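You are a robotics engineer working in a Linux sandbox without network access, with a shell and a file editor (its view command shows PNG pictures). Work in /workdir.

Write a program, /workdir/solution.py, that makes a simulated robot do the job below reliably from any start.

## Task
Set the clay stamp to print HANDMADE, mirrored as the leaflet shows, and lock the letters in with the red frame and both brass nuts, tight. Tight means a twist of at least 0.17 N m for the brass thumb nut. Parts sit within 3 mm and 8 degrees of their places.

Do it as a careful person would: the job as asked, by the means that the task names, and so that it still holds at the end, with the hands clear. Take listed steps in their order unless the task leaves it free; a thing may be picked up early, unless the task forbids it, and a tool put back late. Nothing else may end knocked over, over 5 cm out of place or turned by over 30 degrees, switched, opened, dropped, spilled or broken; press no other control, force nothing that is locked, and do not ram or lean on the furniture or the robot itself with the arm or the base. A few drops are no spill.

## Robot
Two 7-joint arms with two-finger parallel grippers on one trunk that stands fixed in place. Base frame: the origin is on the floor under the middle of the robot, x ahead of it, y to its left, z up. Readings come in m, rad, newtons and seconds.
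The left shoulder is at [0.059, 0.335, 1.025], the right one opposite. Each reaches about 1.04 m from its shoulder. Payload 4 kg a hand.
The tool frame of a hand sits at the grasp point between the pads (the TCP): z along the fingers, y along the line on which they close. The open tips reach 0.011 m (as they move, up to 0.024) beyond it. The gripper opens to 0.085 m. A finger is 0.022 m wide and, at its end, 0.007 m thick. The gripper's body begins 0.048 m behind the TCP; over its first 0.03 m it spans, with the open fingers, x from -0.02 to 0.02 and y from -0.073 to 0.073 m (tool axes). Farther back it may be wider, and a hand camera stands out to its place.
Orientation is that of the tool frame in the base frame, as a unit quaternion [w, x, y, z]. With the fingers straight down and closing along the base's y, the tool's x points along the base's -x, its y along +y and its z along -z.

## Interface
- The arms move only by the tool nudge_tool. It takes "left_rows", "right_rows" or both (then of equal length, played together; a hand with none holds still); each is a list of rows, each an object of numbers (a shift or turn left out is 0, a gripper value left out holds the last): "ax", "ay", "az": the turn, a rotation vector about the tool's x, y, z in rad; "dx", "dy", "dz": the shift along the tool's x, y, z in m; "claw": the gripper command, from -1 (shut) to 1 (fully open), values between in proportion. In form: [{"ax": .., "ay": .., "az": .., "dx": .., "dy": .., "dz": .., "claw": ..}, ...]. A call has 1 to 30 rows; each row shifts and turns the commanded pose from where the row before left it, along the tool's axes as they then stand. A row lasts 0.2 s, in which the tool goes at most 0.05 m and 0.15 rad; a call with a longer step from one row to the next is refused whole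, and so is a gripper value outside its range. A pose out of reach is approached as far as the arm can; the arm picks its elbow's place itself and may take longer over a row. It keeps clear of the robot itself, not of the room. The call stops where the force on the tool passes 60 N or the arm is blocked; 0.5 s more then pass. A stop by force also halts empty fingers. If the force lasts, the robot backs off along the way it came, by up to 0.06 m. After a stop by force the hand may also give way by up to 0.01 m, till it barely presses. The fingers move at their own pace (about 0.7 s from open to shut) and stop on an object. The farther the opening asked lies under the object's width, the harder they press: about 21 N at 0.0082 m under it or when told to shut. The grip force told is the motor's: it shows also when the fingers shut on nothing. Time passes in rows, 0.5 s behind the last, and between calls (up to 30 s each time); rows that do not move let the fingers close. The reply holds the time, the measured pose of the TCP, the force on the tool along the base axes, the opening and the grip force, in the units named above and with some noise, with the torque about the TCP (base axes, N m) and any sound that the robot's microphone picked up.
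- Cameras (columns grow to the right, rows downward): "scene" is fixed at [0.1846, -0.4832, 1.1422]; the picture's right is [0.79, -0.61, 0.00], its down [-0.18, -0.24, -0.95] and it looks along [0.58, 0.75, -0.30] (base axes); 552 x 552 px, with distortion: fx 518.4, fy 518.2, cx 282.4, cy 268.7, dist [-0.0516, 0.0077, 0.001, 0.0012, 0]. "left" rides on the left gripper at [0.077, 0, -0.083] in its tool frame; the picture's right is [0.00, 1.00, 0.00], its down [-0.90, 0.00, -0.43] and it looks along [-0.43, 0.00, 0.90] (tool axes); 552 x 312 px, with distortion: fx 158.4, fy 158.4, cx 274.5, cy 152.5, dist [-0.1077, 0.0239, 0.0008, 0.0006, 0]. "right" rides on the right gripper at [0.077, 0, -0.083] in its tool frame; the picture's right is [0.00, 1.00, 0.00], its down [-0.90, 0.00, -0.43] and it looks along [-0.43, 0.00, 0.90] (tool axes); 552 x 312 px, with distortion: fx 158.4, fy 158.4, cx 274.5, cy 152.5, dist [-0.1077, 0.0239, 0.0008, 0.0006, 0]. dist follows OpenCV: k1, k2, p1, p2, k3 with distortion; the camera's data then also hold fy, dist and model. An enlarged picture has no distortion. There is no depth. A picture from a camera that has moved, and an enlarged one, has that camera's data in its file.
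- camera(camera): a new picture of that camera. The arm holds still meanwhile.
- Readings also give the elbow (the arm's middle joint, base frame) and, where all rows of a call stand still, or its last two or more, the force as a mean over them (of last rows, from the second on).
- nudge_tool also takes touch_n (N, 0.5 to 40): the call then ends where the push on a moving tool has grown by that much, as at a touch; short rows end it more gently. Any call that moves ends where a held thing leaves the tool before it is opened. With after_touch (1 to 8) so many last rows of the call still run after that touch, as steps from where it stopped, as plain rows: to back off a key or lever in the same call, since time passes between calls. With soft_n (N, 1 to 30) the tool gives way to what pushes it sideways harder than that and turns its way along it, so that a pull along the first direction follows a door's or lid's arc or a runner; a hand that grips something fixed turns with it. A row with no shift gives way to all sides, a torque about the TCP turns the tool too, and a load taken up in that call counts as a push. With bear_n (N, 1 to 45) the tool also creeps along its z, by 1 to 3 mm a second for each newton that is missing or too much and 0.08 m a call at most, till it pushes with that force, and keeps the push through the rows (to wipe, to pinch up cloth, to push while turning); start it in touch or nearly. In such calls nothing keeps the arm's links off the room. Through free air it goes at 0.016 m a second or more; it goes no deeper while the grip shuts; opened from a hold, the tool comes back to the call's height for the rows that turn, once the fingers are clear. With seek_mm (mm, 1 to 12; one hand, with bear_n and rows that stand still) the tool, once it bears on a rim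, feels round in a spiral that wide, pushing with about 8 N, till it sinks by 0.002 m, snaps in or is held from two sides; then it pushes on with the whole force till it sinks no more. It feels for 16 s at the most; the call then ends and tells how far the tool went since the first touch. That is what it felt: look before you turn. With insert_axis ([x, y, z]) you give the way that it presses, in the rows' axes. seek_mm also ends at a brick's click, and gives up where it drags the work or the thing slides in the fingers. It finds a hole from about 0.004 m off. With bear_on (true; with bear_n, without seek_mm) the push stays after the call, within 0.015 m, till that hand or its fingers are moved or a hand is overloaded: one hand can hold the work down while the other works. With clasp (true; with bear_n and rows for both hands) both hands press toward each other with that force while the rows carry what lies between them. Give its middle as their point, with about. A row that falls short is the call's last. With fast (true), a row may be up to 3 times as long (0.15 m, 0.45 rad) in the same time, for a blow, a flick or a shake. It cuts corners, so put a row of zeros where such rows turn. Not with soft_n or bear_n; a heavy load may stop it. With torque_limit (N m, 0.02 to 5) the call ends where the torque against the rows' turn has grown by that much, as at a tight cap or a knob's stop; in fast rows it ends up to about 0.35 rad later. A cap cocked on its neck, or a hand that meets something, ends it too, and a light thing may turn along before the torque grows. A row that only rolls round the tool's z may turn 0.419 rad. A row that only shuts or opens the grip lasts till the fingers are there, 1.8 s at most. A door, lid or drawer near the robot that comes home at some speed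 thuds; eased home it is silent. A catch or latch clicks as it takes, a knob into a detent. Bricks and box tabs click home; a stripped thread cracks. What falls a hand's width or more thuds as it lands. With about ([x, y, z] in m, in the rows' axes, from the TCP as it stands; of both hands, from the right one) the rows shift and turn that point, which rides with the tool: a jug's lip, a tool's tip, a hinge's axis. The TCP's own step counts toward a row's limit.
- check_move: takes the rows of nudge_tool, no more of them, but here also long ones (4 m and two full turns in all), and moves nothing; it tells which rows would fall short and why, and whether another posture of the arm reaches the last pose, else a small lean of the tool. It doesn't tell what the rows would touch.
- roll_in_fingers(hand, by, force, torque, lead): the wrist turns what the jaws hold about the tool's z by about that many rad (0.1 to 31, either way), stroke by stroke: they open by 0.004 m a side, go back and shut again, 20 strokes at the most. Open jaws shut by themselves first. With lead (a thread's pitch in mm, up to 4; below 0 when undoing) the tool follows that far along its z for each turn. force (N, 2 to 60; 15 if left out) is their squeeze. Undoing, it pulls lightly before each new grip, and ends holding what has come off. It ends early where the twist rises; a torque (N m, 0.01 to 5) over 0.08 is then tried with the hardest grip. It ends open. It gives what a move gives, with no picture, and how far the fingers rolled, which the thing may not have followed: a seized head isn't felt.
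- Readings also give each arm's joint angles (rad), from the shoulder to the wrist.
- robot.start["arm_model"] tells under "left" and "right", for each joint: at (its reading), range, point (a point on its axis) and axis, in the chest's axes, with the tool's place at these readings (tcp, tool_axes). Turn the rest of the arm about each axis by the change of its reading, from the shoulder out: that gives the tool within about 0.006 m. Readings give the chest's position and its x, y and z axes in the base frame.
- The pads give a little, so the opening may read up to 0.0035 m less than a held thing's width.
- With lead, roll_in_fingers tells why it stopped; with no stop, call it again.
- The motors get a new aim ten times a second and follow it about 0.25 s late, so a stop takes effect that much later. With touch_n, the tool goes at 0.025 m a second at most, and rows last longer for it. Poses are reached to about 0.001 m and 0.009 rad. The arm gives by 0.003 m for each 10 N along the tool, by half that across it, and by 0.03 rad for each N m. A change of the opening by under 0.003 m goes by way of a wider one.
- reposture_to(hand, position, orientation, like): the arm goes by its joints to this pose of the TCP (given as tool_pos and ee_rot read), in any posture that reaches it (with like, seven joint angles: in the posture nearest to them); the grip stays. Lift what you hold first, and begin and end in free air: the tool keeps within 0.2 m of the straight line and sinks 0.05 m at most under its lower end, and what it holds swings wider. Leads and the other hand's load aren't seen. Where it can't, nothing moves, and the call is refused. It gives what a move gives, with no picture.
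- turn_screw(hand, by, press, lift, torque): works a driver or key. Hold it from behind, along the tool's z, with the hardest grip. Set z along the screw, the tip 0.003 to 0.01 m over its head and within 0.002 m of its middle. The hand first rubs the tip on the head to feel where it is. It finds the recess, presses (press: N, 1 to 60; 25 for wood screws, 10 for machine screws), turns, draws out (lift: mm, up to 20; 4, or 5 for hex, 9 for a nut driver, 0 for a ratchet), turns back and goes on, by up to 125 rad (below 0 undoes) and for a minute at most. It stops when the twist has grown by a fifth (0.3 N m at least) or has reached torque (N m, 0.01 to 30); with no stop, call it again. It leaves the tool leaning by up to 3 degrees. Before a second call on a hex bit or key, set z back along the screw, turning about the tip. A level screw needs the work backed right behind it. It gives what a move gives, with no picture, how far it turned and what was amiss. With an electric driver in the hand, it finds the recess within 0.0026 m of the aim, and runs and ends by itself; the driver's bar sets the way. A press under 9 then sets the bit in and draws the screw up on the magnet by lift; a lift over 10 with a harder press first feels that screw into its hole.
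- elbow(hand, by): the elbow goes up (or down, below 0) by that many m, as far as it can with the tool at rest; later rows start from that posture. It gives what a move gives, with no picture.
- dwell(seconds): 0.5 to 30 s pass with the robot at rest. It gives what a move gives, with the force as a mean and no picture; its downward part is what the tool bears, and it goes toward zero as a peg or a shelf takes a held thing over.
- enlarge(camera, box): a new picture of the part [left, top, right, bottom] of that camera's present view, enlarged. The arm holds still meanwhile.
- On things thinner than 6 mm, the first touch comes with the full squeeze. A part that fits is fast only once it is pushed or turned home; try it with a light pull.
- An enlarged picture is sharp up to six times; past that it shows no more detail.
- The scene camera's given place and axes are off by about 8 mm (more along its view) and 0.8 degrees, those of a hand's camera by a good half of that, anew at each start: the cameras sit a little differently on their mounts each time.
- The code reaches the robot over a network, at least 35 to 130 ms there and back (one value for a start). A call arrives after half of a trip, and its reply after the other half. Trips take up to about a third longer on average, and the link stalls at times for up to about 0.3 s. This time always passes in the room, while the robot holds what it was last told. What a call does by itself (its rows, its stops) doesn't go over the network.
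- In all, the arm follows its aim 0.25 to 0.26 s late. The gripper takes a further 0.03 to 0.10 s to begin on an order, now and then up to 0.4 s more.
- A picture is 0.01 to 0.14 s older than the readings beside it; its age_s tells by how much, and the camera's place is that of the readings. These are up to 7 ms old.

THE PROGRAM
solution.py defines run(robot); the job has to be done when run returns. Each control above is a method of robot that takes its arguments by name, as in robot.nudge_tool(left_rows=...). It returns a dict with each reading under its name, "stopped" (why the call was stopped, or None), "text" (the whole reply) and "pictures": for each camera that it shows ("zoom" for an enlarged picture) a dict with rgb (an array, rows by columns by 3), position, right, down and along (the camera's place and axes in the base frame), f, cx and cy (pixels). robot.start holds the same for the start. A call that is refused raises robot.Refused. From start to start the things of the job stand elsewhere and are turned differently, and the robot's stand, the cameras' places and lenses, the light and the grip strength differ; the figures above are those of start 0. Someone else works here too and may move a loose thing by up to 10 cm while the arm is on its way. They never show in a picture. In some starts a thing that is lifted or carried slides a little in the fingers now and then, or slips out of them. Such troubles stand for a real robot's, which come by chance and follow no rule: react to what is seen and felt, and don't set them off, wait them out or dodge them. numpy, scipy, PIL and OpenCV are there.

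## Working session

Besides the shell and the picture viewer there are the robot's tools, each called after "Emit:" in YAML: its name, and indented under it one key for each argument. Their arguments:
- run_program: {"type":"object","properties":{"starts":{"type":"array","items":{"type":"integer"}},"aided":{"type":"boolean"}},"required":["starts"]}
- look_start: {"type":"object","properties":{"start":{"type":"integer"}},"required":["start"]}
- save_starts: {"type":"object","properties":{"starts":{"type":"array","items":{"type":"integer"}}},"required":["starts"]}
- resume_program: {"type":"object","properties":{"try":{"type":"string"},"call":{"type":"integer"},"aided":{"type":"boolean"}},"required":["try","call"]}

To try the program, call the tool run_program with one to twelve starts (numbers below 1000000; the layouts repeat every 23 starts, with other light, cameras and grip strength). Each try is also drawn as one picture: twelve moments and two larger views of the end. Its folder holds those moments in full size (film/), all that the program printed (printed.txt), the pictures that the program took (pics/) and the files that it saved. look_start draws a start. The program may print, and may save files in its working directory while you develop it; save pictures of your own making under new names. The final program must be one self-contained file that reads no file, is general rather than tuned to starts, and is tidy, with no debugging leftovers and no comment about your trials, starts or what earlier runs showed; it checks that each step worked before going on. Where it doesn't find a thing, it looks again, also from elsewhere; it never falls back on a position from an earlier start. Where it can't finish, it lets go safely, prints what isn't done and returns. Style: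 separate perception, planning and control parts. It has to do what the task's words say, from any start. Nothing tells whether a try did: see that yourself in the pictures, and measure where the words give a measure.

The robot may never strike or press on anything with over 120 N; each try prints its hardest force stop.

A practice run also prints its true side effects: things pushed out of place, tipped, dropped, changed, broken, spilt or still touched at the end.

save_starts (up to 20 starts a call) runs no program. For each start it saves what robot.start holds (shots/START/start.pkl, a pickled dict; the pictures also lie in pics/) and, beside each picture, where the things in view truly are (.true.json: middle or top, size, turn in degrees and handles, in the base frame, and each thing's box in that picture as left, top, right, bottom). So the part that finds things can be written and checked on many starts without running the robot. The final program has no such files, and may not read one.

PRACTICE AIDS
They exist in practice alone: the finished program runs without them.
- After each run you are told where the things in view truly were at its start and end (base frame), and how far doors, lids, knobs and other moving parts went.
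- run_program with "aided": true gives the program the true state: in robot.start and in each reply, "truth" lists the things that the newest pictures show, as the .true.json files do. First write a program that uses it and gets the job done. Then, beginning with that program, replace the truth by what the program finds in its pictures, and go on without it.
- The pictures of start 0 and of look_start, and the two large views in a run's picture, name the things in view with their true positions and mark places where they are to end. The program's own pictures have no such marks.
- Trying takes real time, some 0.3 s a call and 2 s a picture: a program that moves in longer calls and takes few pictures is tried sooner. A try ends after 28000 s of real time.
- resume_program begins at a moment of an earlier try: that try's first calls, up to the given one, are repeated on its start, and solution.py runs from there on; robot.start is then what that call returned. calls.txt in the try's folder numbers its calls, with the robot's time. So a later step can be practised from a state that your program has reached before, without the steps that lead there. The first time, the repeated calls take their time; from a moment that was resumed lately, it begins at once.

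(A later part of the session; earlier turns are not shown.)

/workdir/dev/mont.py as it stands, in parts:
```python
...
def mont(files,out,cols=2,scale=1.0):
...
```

```bash
cd /workdir; cat solution.py; cat dev/reach.py; cat dev/calib3.py; cat dev/mont.py; cat dev/look2.py
```

```text
import numpy as np, cv2, pickle
from scipy.spatial.transform import Rotation as Rot
D=np.radians
def quat_R(q): return Rot.from_quat([q[1],q[2],q[3],q[0]]).as_matrix()
def Rz(a): return Rot.from_rotvec([0,0,a]).as_matrix()
def Ry(a): return Rot.from_rotvec([0,a,0]).as_matrix()
def Rx(a): return Rot.from_rotvec([a,0,0]).as_matrix()
def toolR(a,lean,roll=0.):
    return Rz(a)@Rx(roll)@Ry(-lean)@np.diag([1.,-1.,-1.])
TIP=np.array([0,0,0.024])
def cl(w): return w/0.0425-1
class Arm:
    def __init__(s,robot,side):
        s.r=robot; s.side=side; s.last=robot.start
        s.p=np.array(robot.start[side+'_tool_pos']); s.o=np.array([-np.pi,0,0]); s.verbose=True; s.p=s.p+toolR(*s.o)@TIP
    def meas(s):
        R=quat_R(s.last[s.side+'_ee_rot'])
        return np.array(s.last[s.side+'_tool_pos'])+R@TIP, R
    def rows(s,p,o,step=0.045,turn=0.13):
        n=max(1,int(np.ceil(np.linalg.norm(p-s.p)/step)),int(np.ceil(np.abs(o-s.o).sum()/turn)))
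        out=[]
        for i in range(n):
            Ri=toolR(*(s.o+(o-s.o)*i/n)); Rj=toolR(*(s.o+(o-s.o)*(i+1)/n))
            d=Ri.T@((p-s.p)/n-(Rj-Ri)@TIP); rv=Rot.from_matrix(Ri.T@Rj).as_rotvec()
            out.append(dict(dx=float(d[0]),dy=float(d[1]),dz=float(d[2]),ax=float(rv[0]),ay=float(rv[1]),az=float(rv[2])))
        return out
    def send(s,rows,**kw):
        for i in range(0,len(rows),30):
            s.last=s.r.nudge_tool(**{s.side+'_rows':rows[i:i+30]},**kw)
            if s.last['stopped']: print('stopped',s.last['stopped'][:200]); break
        return s.last
    def report(s,tag=''):
        r=s.last; mp,mR=s.meas()
        extra=[k for k in r if not k.startswith(('left','right','chest','time_s','stopped','text','truth','pictures'))]
        print(s.side[0],tag,s.p.round(4),np.degrees(s.o).round(0),'e',((mp-s.p)*1e3).round(1),'r',(Rot.from_matrix(mR@toolR(*s.o).T).as_rotvec()*1e3).round(0),'t',r['time_s'],'F',r[s.side+'_ft_force'],'T',r[s.side+'_wrist_torque'],'w',r[s.side+'_gripper_width'],r[s.side+'_grip_force'],'z',mp[2],[(k,r[k]) for k in extra])
    def go(s,p,o=None,claw=None,step=0.045,hold=0,**kw):
        p=np.array(p,float); o=s.o if o is None else np.radians(np.r_[o,0,0][:3])
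        rows=s.rows(p,o,step)
        if claw is not None: rows[0]['claw']=claw
        rows+=[{'dx':0.}]*hold
        r=s.send(rows,**kw)
        s.p,s.o=p,o
        if s.verbose: s.report('go')
        if r['stopped']:
            s.p,R=s.meas(); s.o=s.o.copy(); s.o[0]+=(np.arctan2(R[1,1],R[0,1])+np.pi/2-s.o[0]+np.pi)%(2*np.pi)-np.pi
        return r
    def settle(s,P,tol=0.0004,n=8):
        P=np.array(P,float); v=s.verbose; s.verbose=False
        for i in range(n):
            e=P-s.meas()[0]
            if np.hypot(*e[:2])<tol and abs(e[2])<2*tol: break
            s.go(s.p+e*.7)
        s.verbose=v; print('settled',i,((s.meas()[0]-P)*1e3).round(1))
    def claw(s,c):
        r=s.send([{'claw':c}]); s.report('claw'); return r
def proj(pic,P):
    d=np.atleast_2d(P)-pic['position']
    x=d@pic['right'];y=d@pic['down'];z=d@pic['along']
    x=x/z;y=y/z
    if pic.get('dist') is not None:
        k1,k2,p1,p2,k3=pic['dist']; r2=x*x+y*y; g=1+k1*r2+k2*r2*r2+k3*r2**3
        x,y=x*g+2*p1*x*y+p2*(r2+2*x*x), y*g+p1*(r2+2*y*y)+2*p2*x*y
    return np.c_[pic['cx']+pic['f']*x,pic['cy']+pic.get('fy',pic['f'])*y]
def campic(arm):
    p,R=arm.meas(); c=arm.r.start['pictures'][arm.side]
    s_,c_=np.sin(D(25.5)),np.cos(D(25.5))
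    return dict(c,position=p+R@[0.077,0,-0.107],right=R@[0,1,0],down=R@[-c_,0,-s_],along=R@[-s_,0,c_])
SHOTS=[]
def zoom(arm,P,mag,tag=''):
    u,v=proj(campic(arm),P)[0]
    w,h=276/mag,156/mag
    u=np.clip(u,w,552-w); v=np.clip(v,h,312-h)
    r=arm.r.enlarge(camera=arm.side,box=[int(u-w),int(v-h),int(u+w),int(v+h)])
    z=r['pictures']['zoom']
    SHOTS.append(dict(z,tag=tag,tcp=arm.meas(),truth=r.get('truth'),width=arm.last[arm.side+'_gripper_width']))
    return z
def save(): pickle.dump(SHOTS,open('shots.pkl','wb'))

def run(robot):
    L=Arm(robot,'left'); R=Arm(robot,'right'); R.verbose=False; L.verbose=False
    R.go([0.25,-0.18,1.15])
    lean=25; a0,a1=28,-82
    fw=lambda a:Rz(D(a))@[.003,0,0]
    N=np.array([0.734,-0.086,0.7462])+fw(-30); S=np.array([0.7576,-0.0289,0.7695+.0062])
    L.go([.6,.1,.9],[-90,lean]); L.go(N+[0,0,.06],[-30,lean],claw=cl(.045)); L.go(N+[0,0,.02]); L.settle(N+[0,0,.02],.0007); L.go(N,step=.005); L.settle(N,.0005); L.claw(-1)
    off=Rz(D(30))@(L.meas()[0]-N+fw(-30)); print(off)
    fw=lambda a:Rz(D(a))@[off[0],0,off[2]]
    L.go(N+[0,0,.06]); zoom(L,L.meas()[0],6)
    L.go(S+[0,0,.02],[a0,lean]); L.go(S+fw(a0)+[0,0,.003]); L.settle(S+fw(a0)+[0,0,.003],.0003)
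    r=L.go(L.p-[0,0,.012],step=.001,touch_n=3); L.report('touch'); zoom(L,S,6)
    z=L.meas()[0][2]-off[2]
    for i in range(26):
        P=np.r_[S[:2],z]
        z=max(z-.0004,0.758+.0062) if i>0 else z-.0004
        r=L.go(np.r_[S[:2],z]+fw(a1),[a1,lean],torque_limit=0.3); L.report('turned')
        if r['stopped']:
            for k in range(3): L.send([{'dx':0}]); L.report('hold')
        L.send([{'claw':cl(.036)}])
        if i%3==0 or r['stopped']: zoom(L,S,6); print([ (t['name'][:4],t['centre'],t['yaw']) for t in SHOTS[-1]['truth'] if 'nut' in t['name'] or 'holder' in t['name']])
        L.go(np.r_[S[:2],z]+fw(a0),[a0,lean]); L.report('back')
        L.settle(np.r_[S[:2],z]+fw(a0),.001,3)
        L.send([{'claw':-1}])
    L.send([{'claw':cl(.036)}]); L.go(L.p+[0,0,.05])
    save()
import json,numpy as np,sys
sys.path.insert(0,'dev')
from base import *
LAY=[]
for s in range(23):
    th={}
    for ss in (s,s+23):
      for c in ['scene','left','right']:
        try: t=json.load(open(f'shots/{ss}/pics/000_{c}.true.json'))['things']
        except: continue
        for x in t:
            if 'size' in x: th[x['name']+(str(x['centre'][1]>0.1) if 'nut' in x['name'] else '')]=x
    LAY.append(th)
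SH={'l':np.array([0.0593,0.335,1.025]),'r':np.array([0.0593,-0.335,1.025])}
def dist(side,tip,R): return np.linalg.norm(tip-R[:,2]*(0.3095+0.022)-SH[side])
if __name__=='__main__':
  for s,th in enumerate(LAY):
    F=np.array(th['clamp frame']['centre']); fy=D(th['clamp frame']['yaw']); H=np.array(th['type holder']['centre']); hy=D(th['type holder']['yaw'])
    out=[]
    for side,flip in (('l',0),('r',np.pi)):
      for maxlean in (15,30,45):
        best=None
        for roll in range(0,35):
            for lean in range(0,maxlean+1,5):
                sg=-1 if flip else 1
                R1=toolR(fy+flip,D(lean),sg*D(roll)); R2=toolR(hy+flip,D(lean),sg*D(roll))
                if max(dist(side,F,R1),dist(side,F+[0,0,.03],R1),dist(side,H,R2),dist(side,H+[0,0,.03],R2))<0.729: best=(roll,lean);break
            if best: break
        out.append(best)
    st=[H+Rz(hy)@[k*.112,0,0.01] for k in (1,-1)]
    print(s,F[:2],np.degrees(fy).round(),out,'studs',[[round(np.linalg.norm((p-SH[a])[:2]),3) for a in 'lr'] for p in st])
from calib1 import *
S=pickle.load(open('runs/006_start0/shots.pkl','rb'))
for s in S: s['g']=np.log(s['rgb'][...,:2].astype(np.float32).mean(2)+30)*100
C,N=outline('K')
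def pts(b,side):
    R=Rz(b[3])
    return np.c_[C*[.0105,.014]+N*.0014,-side*.002]@R.T+b[:3],np.c_[N,0*N[:,0]]@R.T
m=np.r_[np.zeros(6),0,0,0]; b=np.array([0.625,0.114,0.776,D(-87.7)])
obs=[]
for i,s in enumerate(S):
    c,_=cam(s,m); P,Nn=pts(b,np.zeros(len(C))); side=(((c-P)*Nn).sum(1)>0)*1.
    P,Nn=pts(b,side); uv0=uv=pj(s,m,P)
    n=pj(s,m,P+Nn*1e-4)-uv; k=np.linalg.norm(n,axis=1).mean()*10; n/=np.linalg.norm(n,axis=1)[:,None]
    best=None;a=uv+n*k*.6;bb=uv-n*k*.7
    for du in np.arange(-6,6.1,.4)*k:
        for dv in np.arange(-6,6.1,.4)*k:
            sc=(ndi.map_coordinates(s['g'],[a[:,1]+dv,a[:,0]+du],order=1,mode='nearest')-2*ndi.map_coordinates(s['g'],[bb[:,1]+dv,bb[:,0]+du],order=1,mode='nearest')).mean()
            if best is None or sc>best[0]: best=(sc,du,dv)
    uv=uv+best[1:]
    for rng in (1.3,1.3,1,.6,.5):
        off,w=search(s['g'],uv,n,max(1.5,k*rng))
        w=np.clip(w,0,None); d=uv-uv.mean(0)
        A=np.c_[n,(n*d).sum(1),n[:,1]*d[:,0]-n[:,0]*d[:,1]]
        q=uv+off[:,None]*n
        a=np.linalg.lstsq(A*w[:,None],off*w,rcond=None)[0]
        uv=uv+a[:2]+a[2]*d+a[3]*d[:,::-1]*[-1,1]
    obs.append((s,side,q,n,k))
    print(i,s['tag'],s['position'],s['f'],s['cx'],s['cy'],'px',(uv.mean(0)-uv0.mean(0)).round(2),'mm',((uv.mean(0)-uv0.mean(0))/k).round(2),'scale',(uv.std(0)/uv0.std(0)).round(3))
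def res(x,sep=False):
    r=[((pj(s,x,pts(x[9:],side)[0])-q)*n).sum(1)/np.hypot(1,k*.25) for s,side,q,n,k in obs]
    return r if sep else np.concatenate(r+[np.ones(1000)*x[8]*1e3])
x,fun=irls(res,np.r_[m,b],[10,5,3,2,1,1],1e-1)
print((x[:6]*1e3).round(2),x[6:9].round(3),(x[9:12]*1e3).round(2))
print([(np.linalg.lstsq(o[3],r,rcond=None)[0]*np.hypot(1,o[4]*.25)/o[4]).round(2).tolist() for o,r in zip(obs,res(x,True))])
def res2(x):
    r=[]
    for s,side,q,n,k in obs:
        P=np.c_[C*x[13:15]+N*x[15],-side*x[16]]@Rz(x[12]).T+x[9:12]
        r.append(((pj(s,x,P)-q)*n).sum(1)/np.hypot(1,k*.25))
    return np.concatenate(r+[np.ones(1000)*x[8]*1e3])
x,fun=irls(res2,np.r_[x,.0105,.014,.0014,.002],[3,2,1,1,.5,.5],1e-1)
print((x[:6]*1e3).round(2),x[6:9].round(3),(x[9:]*1e3).round(2),np.median(abs(fun[:-1000])))
np.save('dev/m2.npy',x)
import sys,cv2,numpy as np
def mont(files,out,cols=2,scale=1.0):
    ims=[cv2.imread(f) if isinstance(f,str) else f for f in files]
    ims=[cv2.resize(i,None,fx=scale,fy=scale,interpolation=cv2.INTER_CUBIC if scale>1 else cv2.INTER_AREA) for i in ims]
    h=max(i.shape[0] for i in ims); w=max(i.shape[1] for i in ims)
    rows=(len(ims)+cols-1)//cols
    M=np.zeros((rows*h,cols*w,3),np.uint8)
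    for k,i in enumerate(ims):
        M[k//cols*h:k//cols*h+i.shape[0],k%cols*w:k%cols*w+i.shape[1]]=i
    cv2.imwrite(out,M)
if __name__=='__main__':
    mont(sys.argv[4:],sys.argv[1],int(sys.argv[2]),float(sys.argv[3]))
from calib1 import *
m=np.load('dev/m2.npy')
def rect(pic,c,yaw,half,res,grid=True):
    n=int(2*half[0]/res),int(2*half[1]/res)
    u,v=np.meshgrid((np.arange(n[0])+.5)*res-half[0],half[1]-(np.arange(n[1])+.5)*res)
    P=np.c_[u.ravel(),v.ravel(),0*u.ravel()]@Rz(yaw).T+c
    q=pj(pic,m,P).astype(np.float32)
    im=cv2.remap(pic['rgb'],q[:,0].reshape(u.shape),q[:,1].reshape(u.shape),cv2.INTER_CUBIC)[...,::-1].copy()
    if grid:
      for k in range(-200,200):
        i=int(round((k*.001+half[0])/res)); j=int(round((k*.001+half[1])/res)); col=(0,0,255) if k%10==0 else (0,160,0); l=14 if k%5==0 else 7
        if 0<=i<im.shape[1]: im[im.shape[0]//2-l:im.shape[0]//2,i]=col
        if 0<=j<im.shape[0]: im[j,im.shape[1]//2:im.shape[1]//2+l]=col
    return im
if __name__=='__main__':
  H=np.array([0.742,0.081,0.753]); y=D(-82); F=np.array([0.854,0.153,0.759]); fy=D(-85)
  ims=[rect(S[23],H,y,(.04,.028),1e-4),rect(S[24],H+Rz(y)@[.1,0,0],y,(.04,.028),1e-4),rect(S[25],H+Rz(y)@[-.1,0,0],y,(.04,.028),1e-4),rect(S[19],H,y,(.04,.028),1e-4),
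   rect(S[28],F+Rz(fy)@[.1,0,0],fy,(.04,.028),1e-4),rect(S[29],F+Rz(fy)@[-.1,0,0],fy,(.04,.028),1e-4)]
  mont(ims,'/tmp/m.png',2,1)
```

View /workdir/start0/pics/000_scene.png

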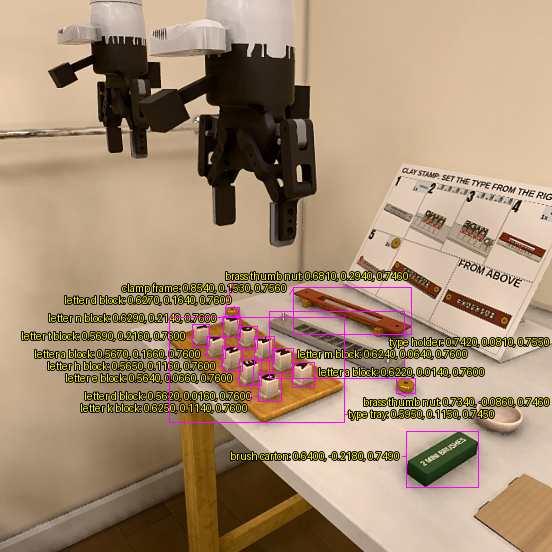

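```bash
cd /workdir; python3 -c "
import pickle,sys,cv2,numpy as np
sys.path.insert(0,'dev')
from mont import mont
S=pickle.load(open('runs/005_start0/shots.pkl','rb'))
for i,s in enumerate(S): print(i,s['tag'],s['rgb'].shape,np.round(s['position'],3),round(s['f']),np.round(s['along'],2), s['width'])
mont([S[i]['rgb'][...,::-1].copy() for i in (0,1,2,3,5,19,21,22,23,24,28,30)],'/tmp/m.png',3,1)
print(S[0]['truth'])
"; cat dev/reach.py >/dev/null; python3 dev/reach.py
```

```text
0 over (315, 552, 3) [0.6   0.087 1.058] 210 [ 0.  0. -1.] 0.0849
1 over (315, 552, 3) [0.653 0.119 1.058] 209 [ 0. -0. -1.] 0.0849
2 tray (315, 552, 3) [0.632 0.116 0.939] 223 [ 0.  0. -1.] 0.0849
3 tray (315, 552, 3) [0.625 0.09  0.938] 223 [ 0.  0. -1.] 0.0849
4 tray (315, 552, 3) [0.599 0.082 0.938] 223 [ 0. -0. -1.] 0.0849
5 blk (315, 552, 3) [0.566 0.016 0.918] 938 [-0. -0. -1.] 0.0849
6 blk (315, 552, 3) [0.566 0.068 0.919] 938 [ 0. -0. -1.] 0.0849
7 blk (315, 552, 3) [0.566 0.117 0.92 ] 940 [-0. -0. -1.] 0.0849
8 blk (315, 552, 3) [0.567 0.166 0.918] 938 [-0. -0. -1.] 0.0849
9 blk (315, 552, 3) [0.565 0.216 0.918] 940 [-0. -0. -1.] 0.0849
10 blk (315, 552, 3) [0.626 0.017 0.915] 938 [-0. -0. -1.] 0.0849
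11 blk (315, 552, 3) [0.624 0.064 0.919] 940 [ 0. -0. -1.] 0.0849
12 blk (315, 552, 3) [0.624 0.115 0.92 ] 940 [-0. -0. -1.] 0.0849
13 blk (315, 552, 3) [0.624 0.165 0.919] 940 [-0. -0. -1.] 0.0849
14 blk (315, 552, 3) [0.625 0.216 0.917] 940 [-0. -0. -1.] 0.0849
15 blkside (315, 552, 3) [0.622 0.079 0.917] 770 [-0. -0. -1.] 0.0849
16 blkside (315, 552, 3) [0.622 0.079 0.917] 887 [-0. -0. -1.] 0.0849
17 blkside (315, 552, 3) [0.622 0.08  0.917] 840 [-0. -0. -1.] 0.0849
18 holder (315, 552, 3) [0.739 0.077 0.915] 286 [-0. -0. -1.] 0.0849
19 holder (315, 552, 3) [0.739 0.077 0.915] 938 [-0. -0. -1.] 0.0849
20 blkside (315, 552, 3) [0.74  0.077 0.915] 809 [-0. -0. -1.] 0.0849
21 stud (315, 552, 3) [ 0.78  -0.013  0.919] 768 [ 0. -0. -1.] 0.0849
22 holder (315, 552, 3) [0.743 0.082 0.938] 181 [ 0. -0. -1.] 0.0849
23 holder (315, 552, 3) [0.743 0.082 0.938] 940 [ 0. -0. -1.] 0.0849
24 stud (315, 552, 3) [0.743 0.082 0.937] 847 [ 0. -0. -1.] 0.0849
25 stud (315, 552, 3) [0.743 0.082 0.937] 846 [ 0. -0. -1.] 0.0849
26 frame (315, 552, 3) [0.854 0.155 0.937] 181 [ 0. -0. -1.] 0.0849
27 frame (315, 552, 3) [0.854 0.155 0.937] 940 [ 0. -0. -1.] 0.0849
28 frame (315, 552, 3) [0.854 0.155 0.938] 703 [ 0. -0. -1.] 0.0849
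29 frame (315, 552, 3) [0.853 0.155 0.938] 708 [ 0. -0. -1.] 0.0849
30 frame (315, 552, 3) [0.732 0.153 0.919] 344 [ 0. -0. -1.] 0.0849
31 nut (315, 552, 3) [0.684 0.293 0.906] 938 [ 0. -0. -1.] 0.0849
32 stud (315, 552, 3) [0.684 0.293 0.906] 802 [ 0. -0. -1.] 0.0849
33 tray (315, 552, 3) [0.599 0.154 0.938] 223 [-0.    0.01 -1.  ] 0.0849
34 tray (315, 552, 3) [0.648 0.17  0.99 ] 286 [-0.25 -0.25 -0.94] 0.0849
[{'name': 'type holder', 'centre': [0.742, 0.081, 0.755], 'size': [0.256, 0.046, 0.03], 'yaw': -82.0, 'tilt': 0, 'foot_top_z': [0.74, 0.769]}, {'name': 'letter h block', 'centre': [0.565, 0.116, 0.76], 'size': [0.016, 0.028, 0.031], 'yaw': -89.0, 'tilt': 0, 'foot_top_z': [0.745, 0.776]}, {'name': 'letter a block', 'centre': [0.567, 0.166, 0.76], 'size': [0.016, 0.028, 0.031], 'yaw': -96.0, 'tilt': 0, 'foot_top_z': [0.745, 0.776]}, {'name': 'letter n block', 'centre': [0.629, 0.214, 0.76], 'size': [0.016, 0.028, 0.031], 'yaw': -90.0, 'tilt': 0, 'foot_top_z': [0.745, 0.776]}, {'name': 'letter d block', 'centre': [0.562, 0.016, 0.76], 'size': [0.016, 0.028, 0.031], 'yaw': 92.0, 'tilt': 0, 'foot_top_z': [0.745, 0.776]}, {'name': 'letter m block', 'centre': [0.624, 0.064, 0.76], 'size': [0.016, 0.028, 0.031], 'yaw': -94.0, 'tilt': 0, 'foot_top_z': [0.745, 0.776]}, {'name': 'letter a block', 'centre': [0.622, 0.014, 0.76], 'size': [0.016, 0.028, 0.031], 'yaw': -87.0, 'tilt': 0, 'foot_top_z': [0.745, 0.776]}, {'name': 'letter d block', 'centre': [0.627, 0.164, 0.76], 'size': [0.016, 0.028, 0.031], 'yaw': 85.0, 'tilt': 0, 'foot_top_z': [0.745, 0.776]}, {'name': 'letter e block', 'centre': [0.564, 0.066, 0.76], 'size': [0.016, 0.028, 0.031], 'yaw': -95.0, 'tilt': 0, 'foot_top_z': [0.745, 0.776]}, {'name': 'clamp frame', 'centre': [0.854, 0.153, 0.756], 'size': [0.256, 0.042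, 0.005], 'yaw': -85.0, 'tilt': 0, 'foot_top_z': [0.754, 0.759]}, {'name': 'brass thumb nut', 'centre': [0.681, 0.294, 0.746], 'size': [0.025, 0.025, 0.012], 'yaw': -80.0, 'tilt': 0, 'foot_top_z': [0.74, 0.752]}, {'name': 'brass thumb nut', 'centre': [0.734, -0.086, 0.746], 'size': [0.025, 0.025, 0.012], 'yaw': -65.0, 'tilt': 0, 'foot_top_z': [0.74, 0.752]}, {'name': 'letter k block', 'centre': [0.625, 0.114, 0.76], 'size': [0.016, 0.028, 0.031], 'yaw': -88.0, 'tilt': 0, 'foot_top_z': [0.745, 0.776]}, {'name': 'type tray', 'centre': [0.595, 0.115, 0.745], 'size': [0.29, 0.145, 0.011], 'yaw': -92.0, 'tilt': 0, 'foot_top_z': [0.74, 0.751]}, {'name': 'letter t block', 'centre': [0.569, 0.216, 0.76], 'size': [0.016, 0.028, 0.031], 'yaw': -97.0, 'tilt': 0, 'foot_top_z': [0.745, 0.776]}, {'name': 'frame rest', 'centre': [0.854, 0.153, 0.747], 'size': [0.192, 0.06, 0.014], 'yaw': -85.0, 'tilt': 0, 'foot_top_z': [0.74, 0.754]}]
0 [0.854 0.153] -85.0 [(13, 15), (11, 30), (11, 30), None, (32, 30), (32, 30)] studs [[np.float64(0.788), np.float64(0.762)], [np.float64(0.682), np.float64(0.85)]]
1 [0.868 0.088] -94.0 [(20, 10), (19, 20), (19, 20), (31, 15), (25, 30), (23, 40)] studs [[np.float64(0.74), np.float64(0.758)], [np.float64(0.684), np.float64(0.891)]]
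2 [0.819 0.046] -84.0 [(11, 15), (6, 30), (3, 40), (19, 15), (17, 25), (17, 25)] studs [[np.float64(0.755), np.float64(0.737)], [np.float64(0.676), np.float64(0.854)]]
3 [0.844 0.104] -82.0 [(12, 15), (8, 30), (6, 45), (29, 15), (27, 25), (27, 25)] studs [[np.float64(0.782), np.float64(0.766)], [np.float64(0.679), np.float64(0.856)]]
4 [0.848 0.042] -106.0 [(21, 0), (21, 0), (21, 0), (23, 15), (12, 30), (4, 45)] studs [[np.float64(0.779), np.float64(0.75)], [np.float64(0.686), np.float64(0.852)]]
5 [0.832 0.082] -89.0 [(12, 15), (10, 30), (10, 30), (24, 15), (19, 30), (18, 35)] studs [[np.float64(0.749), np.float64(0.772)], [np.float64(0.703), np.float64(0.91)]]
6 [0.836 0.027] -98.0 [(18, 10), (17, 20), (17, 20), (19, 15), (12, 30), (8, 45)] studs [[np.float64(0.757), np.float64(0.777)], [np.float64(0.695), np.float64(0.902)]]
7 [0.866 0.156] -88.0 [(16, 15), (15, 20), (15, 20), None, (34, 30), (34, 30)] studs [[np.float64(0.753), np.float64(0.745)], [np.float64(0.696), np.float64(0.879)]]
8 [0.837 0.201] -91.0 [(11, 5), (11, 5), (11, 5), None, (32, 30), (30, 35)] studs [[np.float64(0.774), np.float64(0.789)], [np.float64(0.689), np.float64(0.892)]]
9 [0.854 0.105] -82.0 [(14, 15), (10, 30), (9, 35), (31, 15), (29, 25), (29, 25)] studs [[np.float64(0.782), np.float64(0.784)], [np.float64(0.685), np.float64(0.877)]]
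10 [0.856 0.139] -104.0 [(17, 0), (17, 0), (17, 0), None, (24, 30), (16, 45)] studs [[np.float64(0.756), np.float64(0.779)], [np.float64(0.672), np.float64(0.887)]]
11 [0.857 0.081] -90.0 [(17, 15), (16, 20), (16, 20), (28, 15), (24, 30), (23, 35)] studs [[np.float64(0.752), np.float64(0.757)], [np.float64(0.708), np.float64(0.897)]]
12 [0.824 0.111] -96.0 [(11, 15), (11, 15), (11, 15), (25, 15), (17, 30), (12, 45)] studs [[np.float64(0.756), np.float64(0.761)], [np.float64(0.677), np.float64(0.875)]]
13 [0.837 0.053] -91.0 [(15, 15), (13, 25), (13, 25), (22, 15), (17, 30), (16, 35)] studs [[np.float64(0.764), np.float64(0.781)], [np.float64(0.709), np.float64(0.911)]]
14 [0.85  0.139] -109.0 [(16, 0), (16, 0), (16, 0), None, (22, 30), (10, 45)] studs [[np.float64(0.767), np.float64(0.741)], [np.float64(0.701), np.float64(0.867)]]
15 [0.837 0.142] -97.0 [(13, 10), (13, 10), (13, 10), (32, 15), (22, 30), (17, 45)] studs [[np.float64(0.764), np.float64(0.777)], [np.float64(0.696), np.float64(0.897)]]
16 [0.832 0.191] -96.0 [(11, 0), (11, 0), (11, 0), None, (28, 30), (22, 45)] studs [[np.float64(0.751), np.float64(0.763)], [np.float64(0.694), np.float64(0.894)]]
17 [0.834 0.053] -83.0 [(13, 15), (8, 30), (5, 45), (22, 15), (21, 20), (21, 20)] studs [[np.float64(0.749), np.float64(0.744)], [np.float64(0.693), np.float64(0.878)]]
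18 [0.845 0.111] -93.0 [(14, 15), (14, 15), (14, 15), (29, 15), (22, 30), (20, 40)] studs [[np.float64(0.768), np.float64(0.751)], [np.float64(0.702), np.float64(0.876)]]
19 [0.863 0.111] -58.0 [(13, 15), (0, 30), (0, 30), None, None, None] studs [[np.float64(0.737), np.float64(0.746)], [np.float64(0.677), np.float64(0.879)]]
20 [0.852 0.08 ] -82.0 [(15, 15), (10, 30), (9, 35), (28, 15), (27, 20), (27, 20)] studs [[np.float64(0.758), np.float64(0.731)], [np.float64(0.683), np.float64(0.853)]]
21 [0.848 0.033] -85.0 [(17, 15), (13, 30), (11, 40), (23, 15), (21, 25), (21, 25)] studs [[np.float64(0.749), np.float64(0.763)], [np.float64(0.669), np.float64(0.877)]]
22 [0.86  0.106] -75.0 [(14, 15), (8, 30), (4, 45), (33, 10), (33, 10), (33, 10)] studs [[np.float64(0.768), np.float64(0.755)], [np.float64(0.687), np.float64(0.868)]]
```

View /tmp/m.png

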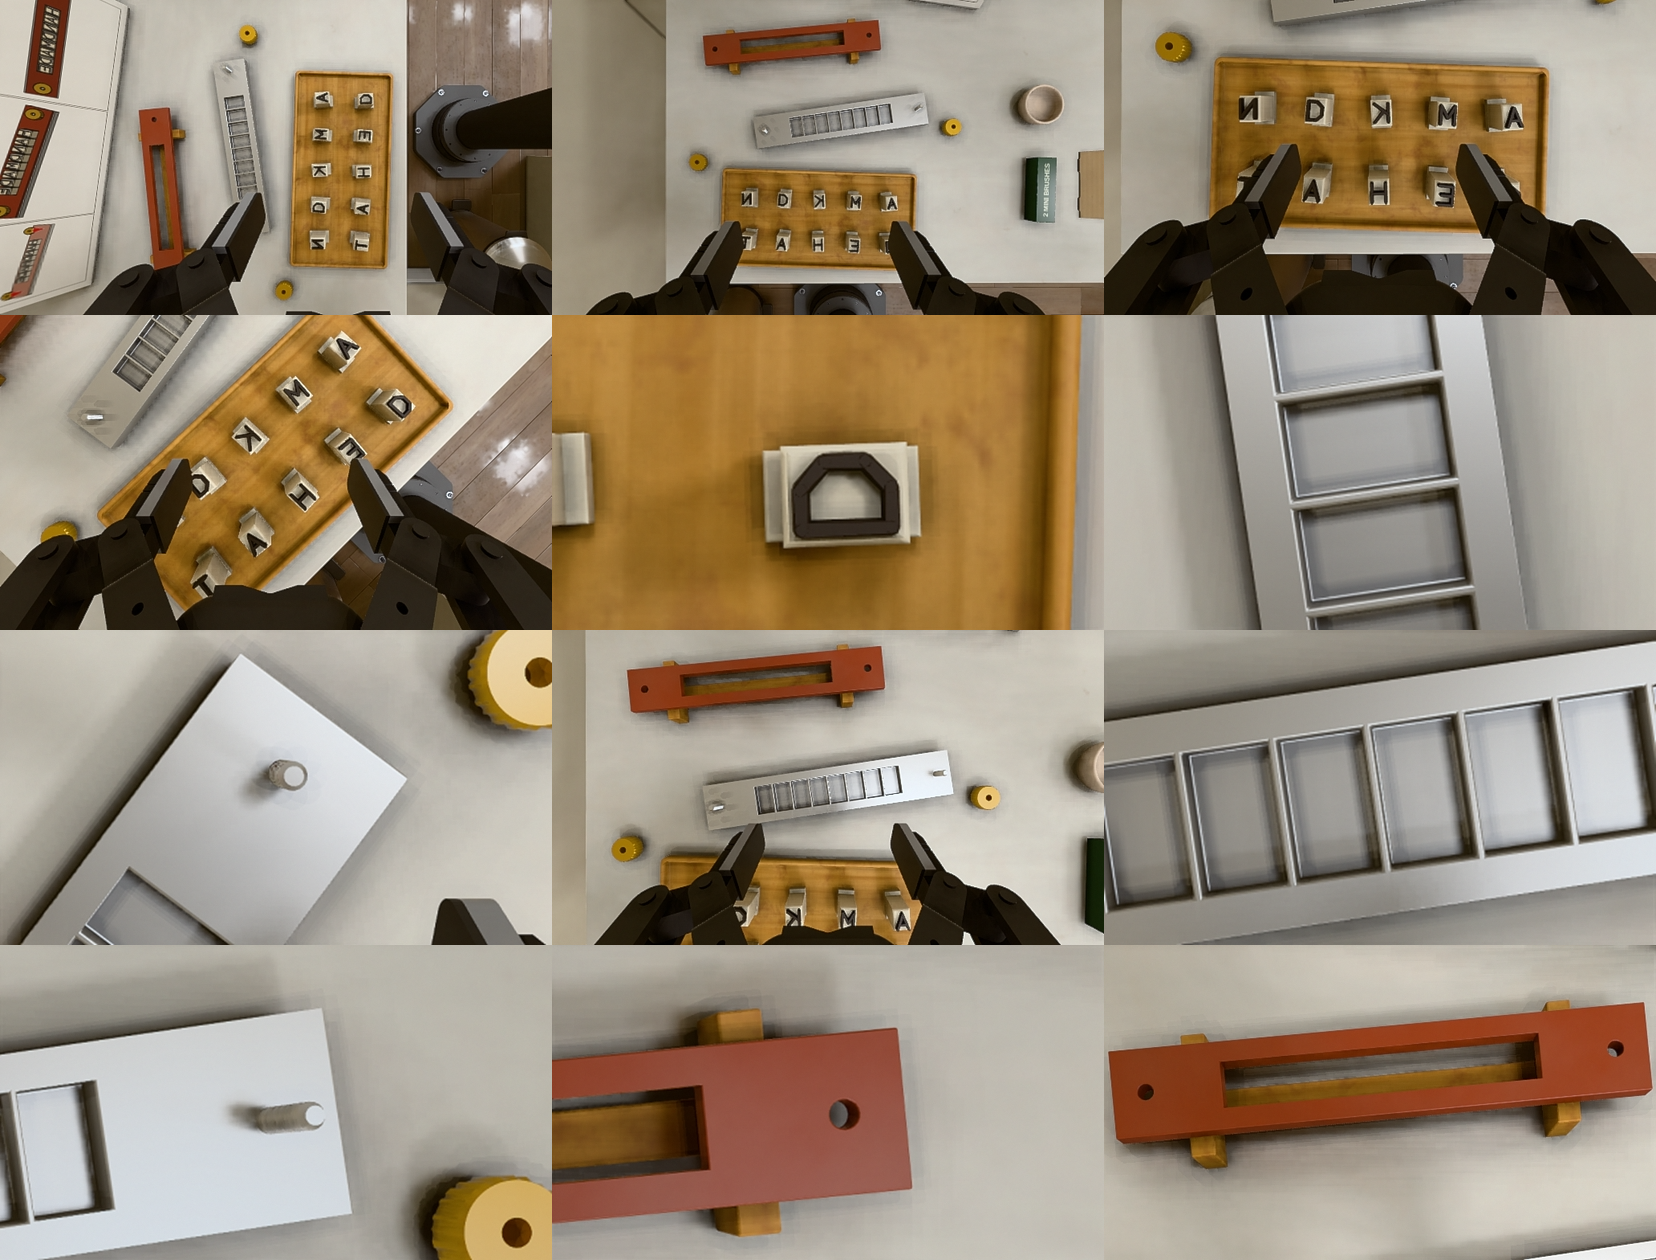

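```bash
cd /workdir; python3 dev/mont.py /tmp/m.png 4 0.8 $(for s in 1 2 3 4 5 6 7 8 9 10 11 12 13 14 19 22; do echo shots/$s/pics/000_left.png; done); ls runs/010_start0 runs/010_start0/pics | head -40; cat runs/010_start0/pics/$(ls runs/010_start0/pics | grep json | tail -1); tail -5 runs/010_start0/calls.txt | cut -c1-300; python3 -c "
import pickle
s=pickle.load(open('shots/3/start.pkl','rb')); print(s.keys()); print({k:v for k,v in s['pictures']['left'].items() if k!='rgb'})"; grep -A12 -m1 "^l turned" runs/010_start0/printed.txt | cut -c1-220;  tail -22 runs/010_start0/printed.txt | cut -c1-220
```

```text
runs/010_start0:
calls.txt
film
film.png
pics
printed.txt
shots.pkl
solution.py

runs/010_start0/pics:
000_left.json
000_left.png
000_right.json
000_right.png
000_scene.json
000_scene.png
021_zoom.json
021_zoom.png
035_zoom.json
035_zoom.png
039_zoom.json
039_zoom.png
059_zoom.json
059_zoom.png
081_zoom.json
081_zoom.png
101_zoom.json
101_zoom.png
122_zoom.json
122_zoom.png
141_zoom.json
141_zoom.png
161_zoom.json
161_zoom.png
180_zoom.json
180_zoom.png
200_zoom.json
200_zoom.png
{"position": [0.7639, -0.0549, 0.8964], "right": [-0.9899, -0.1414, 0.0018], "down": [-0.1414, 0.9899, 0.0081], "along": [-0.0029, 0.0077, -1.0], "f": 928.0, "cx": 260.8, "cy": -37.2, "age_s": 0.076}173 313.8 s nudge_tool
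174 314.5 s nudge_tool
175 315.7 s nudge_tool
176 316.7 s nudge_tool
177 317.7 s nudge_tool
dict_keys(['stopped', 'text', 'time_s', 'left_tool_pos', 'left_ee_rot', 'left_ft_force', 'left_wrist_torque', 'left_gripper_width', 'left_grip_force', 'left_joint angles', 'left_elbow', 'right_tool_pos', 'right_ee_rot', 'right_ft_force', 'right_wrist_torque', 'right_gripper_width', 'right_grip_force', 'right_joint angles', 'right_elbow', 'chest position', 'chest axes', 'pictures', 'arm_model'])
{'position': array([0.4698, 0.3348, 1.0785]), 'right': array([ 2.e-04,  1.e+00, -0.e+00]), 'down': array([ 9.022e-01, -2.000e-04,  4.311e-01]), 'along': array([ 0.4311, -0.    , -0.9022]), 'f': 158.4, 'cx': 274.5, 'cy': 152.5, 'fy': 158.4, 'dist': array([-0.1077,  0.0239,  0.0008,  0.0006,  0.    ]), 'model': 'radial', 'age_s': 0.049}
l turned [ 0.758  -0.0315  0.7705] [-82.  25.   0.] e [-2.6 -0.8  0.3] r [-2. -0. -3.] t 37.2 F [-2.7, -0.7, 1.4] T [-0.01, 0.07, -0.01] w 0.0248 20.9 z 0.7708698248610424 []
[('type', [0.741, 0.082, 0.755], -82.0), ('bras', [0.681, 0.294, 0.746], -80.0), ('bras', [0.755, -0.029, 0.77], -120.0)]
l back [ 0.7599 -0.0277  0.7705] [28. 25.  0.] e [-0.3  1.7 -0.1] r [-1.  4.  6.] t 42.4 F [0.5, 0.7, -0.4] T [0.01, 0.03, 0.03] w 0.0362 0.1 z 0.770411497365508 []
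settled 1 [ 0.7 -0.3 -0.7]
l turned [ 0.758  -0.0315  0.7701] [-82.  25.   0.] e [-3.2 -3.3  0.2] r [-4. -0. -8.] t 47.9 F [-1.9, -1.1, -0.2] T [-0.06, 0.05, 0.01] w 0.0245 21.2 z 0.7703867087335236 []
l back [ 0.7599 -0.0277  0.7701] [28. 25.  0.] e [-0.3 -0.5  0.4] r [2. 0. 4.] t 52.5 F [-0.3, -0.3, 0.0] T [0.01, 0.05, 0.0] w 0.0362 0.1 z 0.7705557100719762 []
settled 0 [-0.3 -0.5  0.4]
l turned [ 0.758  -0.0315  0.7697] [-82.  25.   0.] e [-1.8 -3.1  1. ] r [-2.  5. -5.] t 57.1 F [-4.5, -2.2, 0.3] T [-0.06, 0.19, -0.04] w 0.0241 20.2 z 0.7707663532871388 []
l back [ 0.7599 -0.0277  0.7697] [28. 25.  0.] e [0.6 1.2 0.7] r [-6. -2.  6.] t 62.2 F [-1.0, 1.0, 0.9] T [0.02, -0.04, -0.01] w 0.0362 0.1 z 0.7704345453437482 []
settled 1 [-0.8 -0.5  0.2]
l turned [ 0.758  -0.0315  0.7693] [-82.  25.   0.] e [-2.2 -0.6  0.5] r [-7.  4. -3.] t 67.6 F [-3.1, -2.0, -0.6] T [0.0, 0.11, 0.02] w 0.0248 21.3 z 0.7698123515546234 []
[('type', [0.741, 0.083, 0.755], -82.0), ('bras', [0.681, 0.294, 0.746], -80.0), ('bras', [0.755, -0.028, 0.769], -90.0)]
l back [ 0.7599 -0.0277  0.7693] [28. 25.  0.] e [0.9 0.5 0.8] r [-1. -0.  2.] t 72.4 F [0.4, 0.2, 0.0] T [0.01, -0.02, -0.05] w 0.0362 0.1 z 0.7701470818638464 []
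l back [ 0.7599 -0.0277  0.7646] [28. 25.  0.] e [1.7 2.  1.9] r [-2.  3.  2.] t 244.3 F [-1.0, -0.4, -1.1] T [-0.01, -0.02, -0.04] w 0.0356 0.1 z 0.7665087920668384 []
settled 1 [ 0.1 -0.9 -0.8]
l turned [ 0.758  -0.0315  0.7646] [-82.  25.   0.] e [ 0.9 -0.6  2.4] r [ 0.  3. -1.] t 250.2 F [-4.8, 0.7, 1.9] T [-0.01, 0.02, 0.01] w 0.0245 20.5 z 0.7669395999772168 []
l back [ 0.7599 -0.0277  0.7646] [28. 25.  0.] e [2.3 0.5 0.8] r [-3.  1.  1.] t 255.2 F [-0.2, -0.9, -0.5] T [-0.03, 0.02, -0.01] w 0.0364 0.0 z 0.7653189730860855 []
settled 2 [-0.2  0.5  0.5]
l turned [ 0.758  -0.0315  0.7646] [-82.  25.   0.] e [1.3 0.2 1.8] r [-1.  6.  5.] t 262.3 F [-3.2, -0.7, -0.7] T [-0.01, 0.09, 0.01] w 0.0242 21.1 z 0.7663547130666054 []
[('type', [0.743, 0.082, 0.755], -82.0), ('bras', [0.681, 0.294, 0.746], -80.0), ('bras', [0.759, -0.029, 0.764], -8.0)]
l back [ 0.7599 -0.0277  0.7646] [28. 25.  0.] e [2.2 0.7 1.9] r [-2. -1.  5.] t 266.9 F [0.4, 0.5, 0.1] T [-0.02, 0.04, -0.02] w 0.0363 0.0 z 0.7664449442109492 []
settled 1 [ 0.9 -0.2  1.4]
l turned [ 0.758  -0.0315  0.7646] [-82.  25.   0.] e [1.2 0.9 2. ] r [-2.  1.  4.] t 273.4 F [-3.3, 0.4, -0.4] T [0.03, 0.09, 0.03] w 0.0243 20.5 z 0.7665718557247253 []
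l back [ 0.7599 -0.0277  0.7646] [28. 25.  0.] e [1.7 2.1 1.6] r [-3.  3.  6.] t 278.0 F [1.0, 0.4, -1.0] T [0.0, 0.0, -0.01] w 0.0364 0.1 z 0.7662066890822864 []
settled 2 [-0.4 -0.7  0.8]
l turned [ 0.758  -0.0315  0.7646] [-82.  25.   0.] e [ 1.3 -1.7  2.5] r [-4.  2.  2.] t 285.3 F [-3.1, -0.6, -0.5] T [0.01, 0.05, 0.0] w 0.0243 20.7 z 0.7670883451670566 []
l back [ 0.7599 -0.0277  0.7646] [28. 25.  0.] e [1.8 1.7 2.3] r [-1.  6.  4.] t 290.4 F [0.4, 0.7, 0.2] T [-0.02, -0.05, -0.02] w 0.0363 0.0 z 0.766893534051772 []
settled 1 [0.2 0.  0.4]
l turned [ 0.758  -0.0315  0.7646] [-82.  25.   0.] e [0.9 0.4 2.1] r [-4.  5.  4.] t 296.6 F [-3.2, 0.0, 0.6] T [0.0, 0.11, 0.04] w 0.0243 20.7 z 0.7666861534581829 []
[('type', [0.743, 0.082, 0.755], -82.0), ('bras', [0.681, 0.294, 0.746], -80.0), ('bras', [0.759, -0.029, 0.764], -8.0)]
l back [ 0.7599 -0.0277  0.7646] [28. 25.  0.] e [2.5 0.9 1.7] r [-5.  1.  7.] t 301.3 F [0.4, 0.9, -0.2] T [0.02, 0.01, 0.0] w 0.0362 0.1 z 0.7662200019786328 []
settled 2 [0.2 0.2 0.5]
l turned [ 0.758  -0.0315  0.7646] [-82.  25.   0.] e [ 1.2 -0.2  1.8] r [-4.  1. -1.] t 307.6 F [-1.3, -1.9, -2.9] T [0.0, 0.05, 0.02] w 0.0244 21.3 z 0.7663887895824324 []
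l back [ 0.7599 -0.0277  0.7646] [28. 25.  0.] e [2.1 0.  2.3] r [-6.  0.  5.] t 313.0 F [1.1, -0.7, 0.3] T [0.01, -0.01, -0.03] w 0.0363 0.2 z 0.7668164419749407 []
settled 2 [ 0.9 -0.2  1. ]
```

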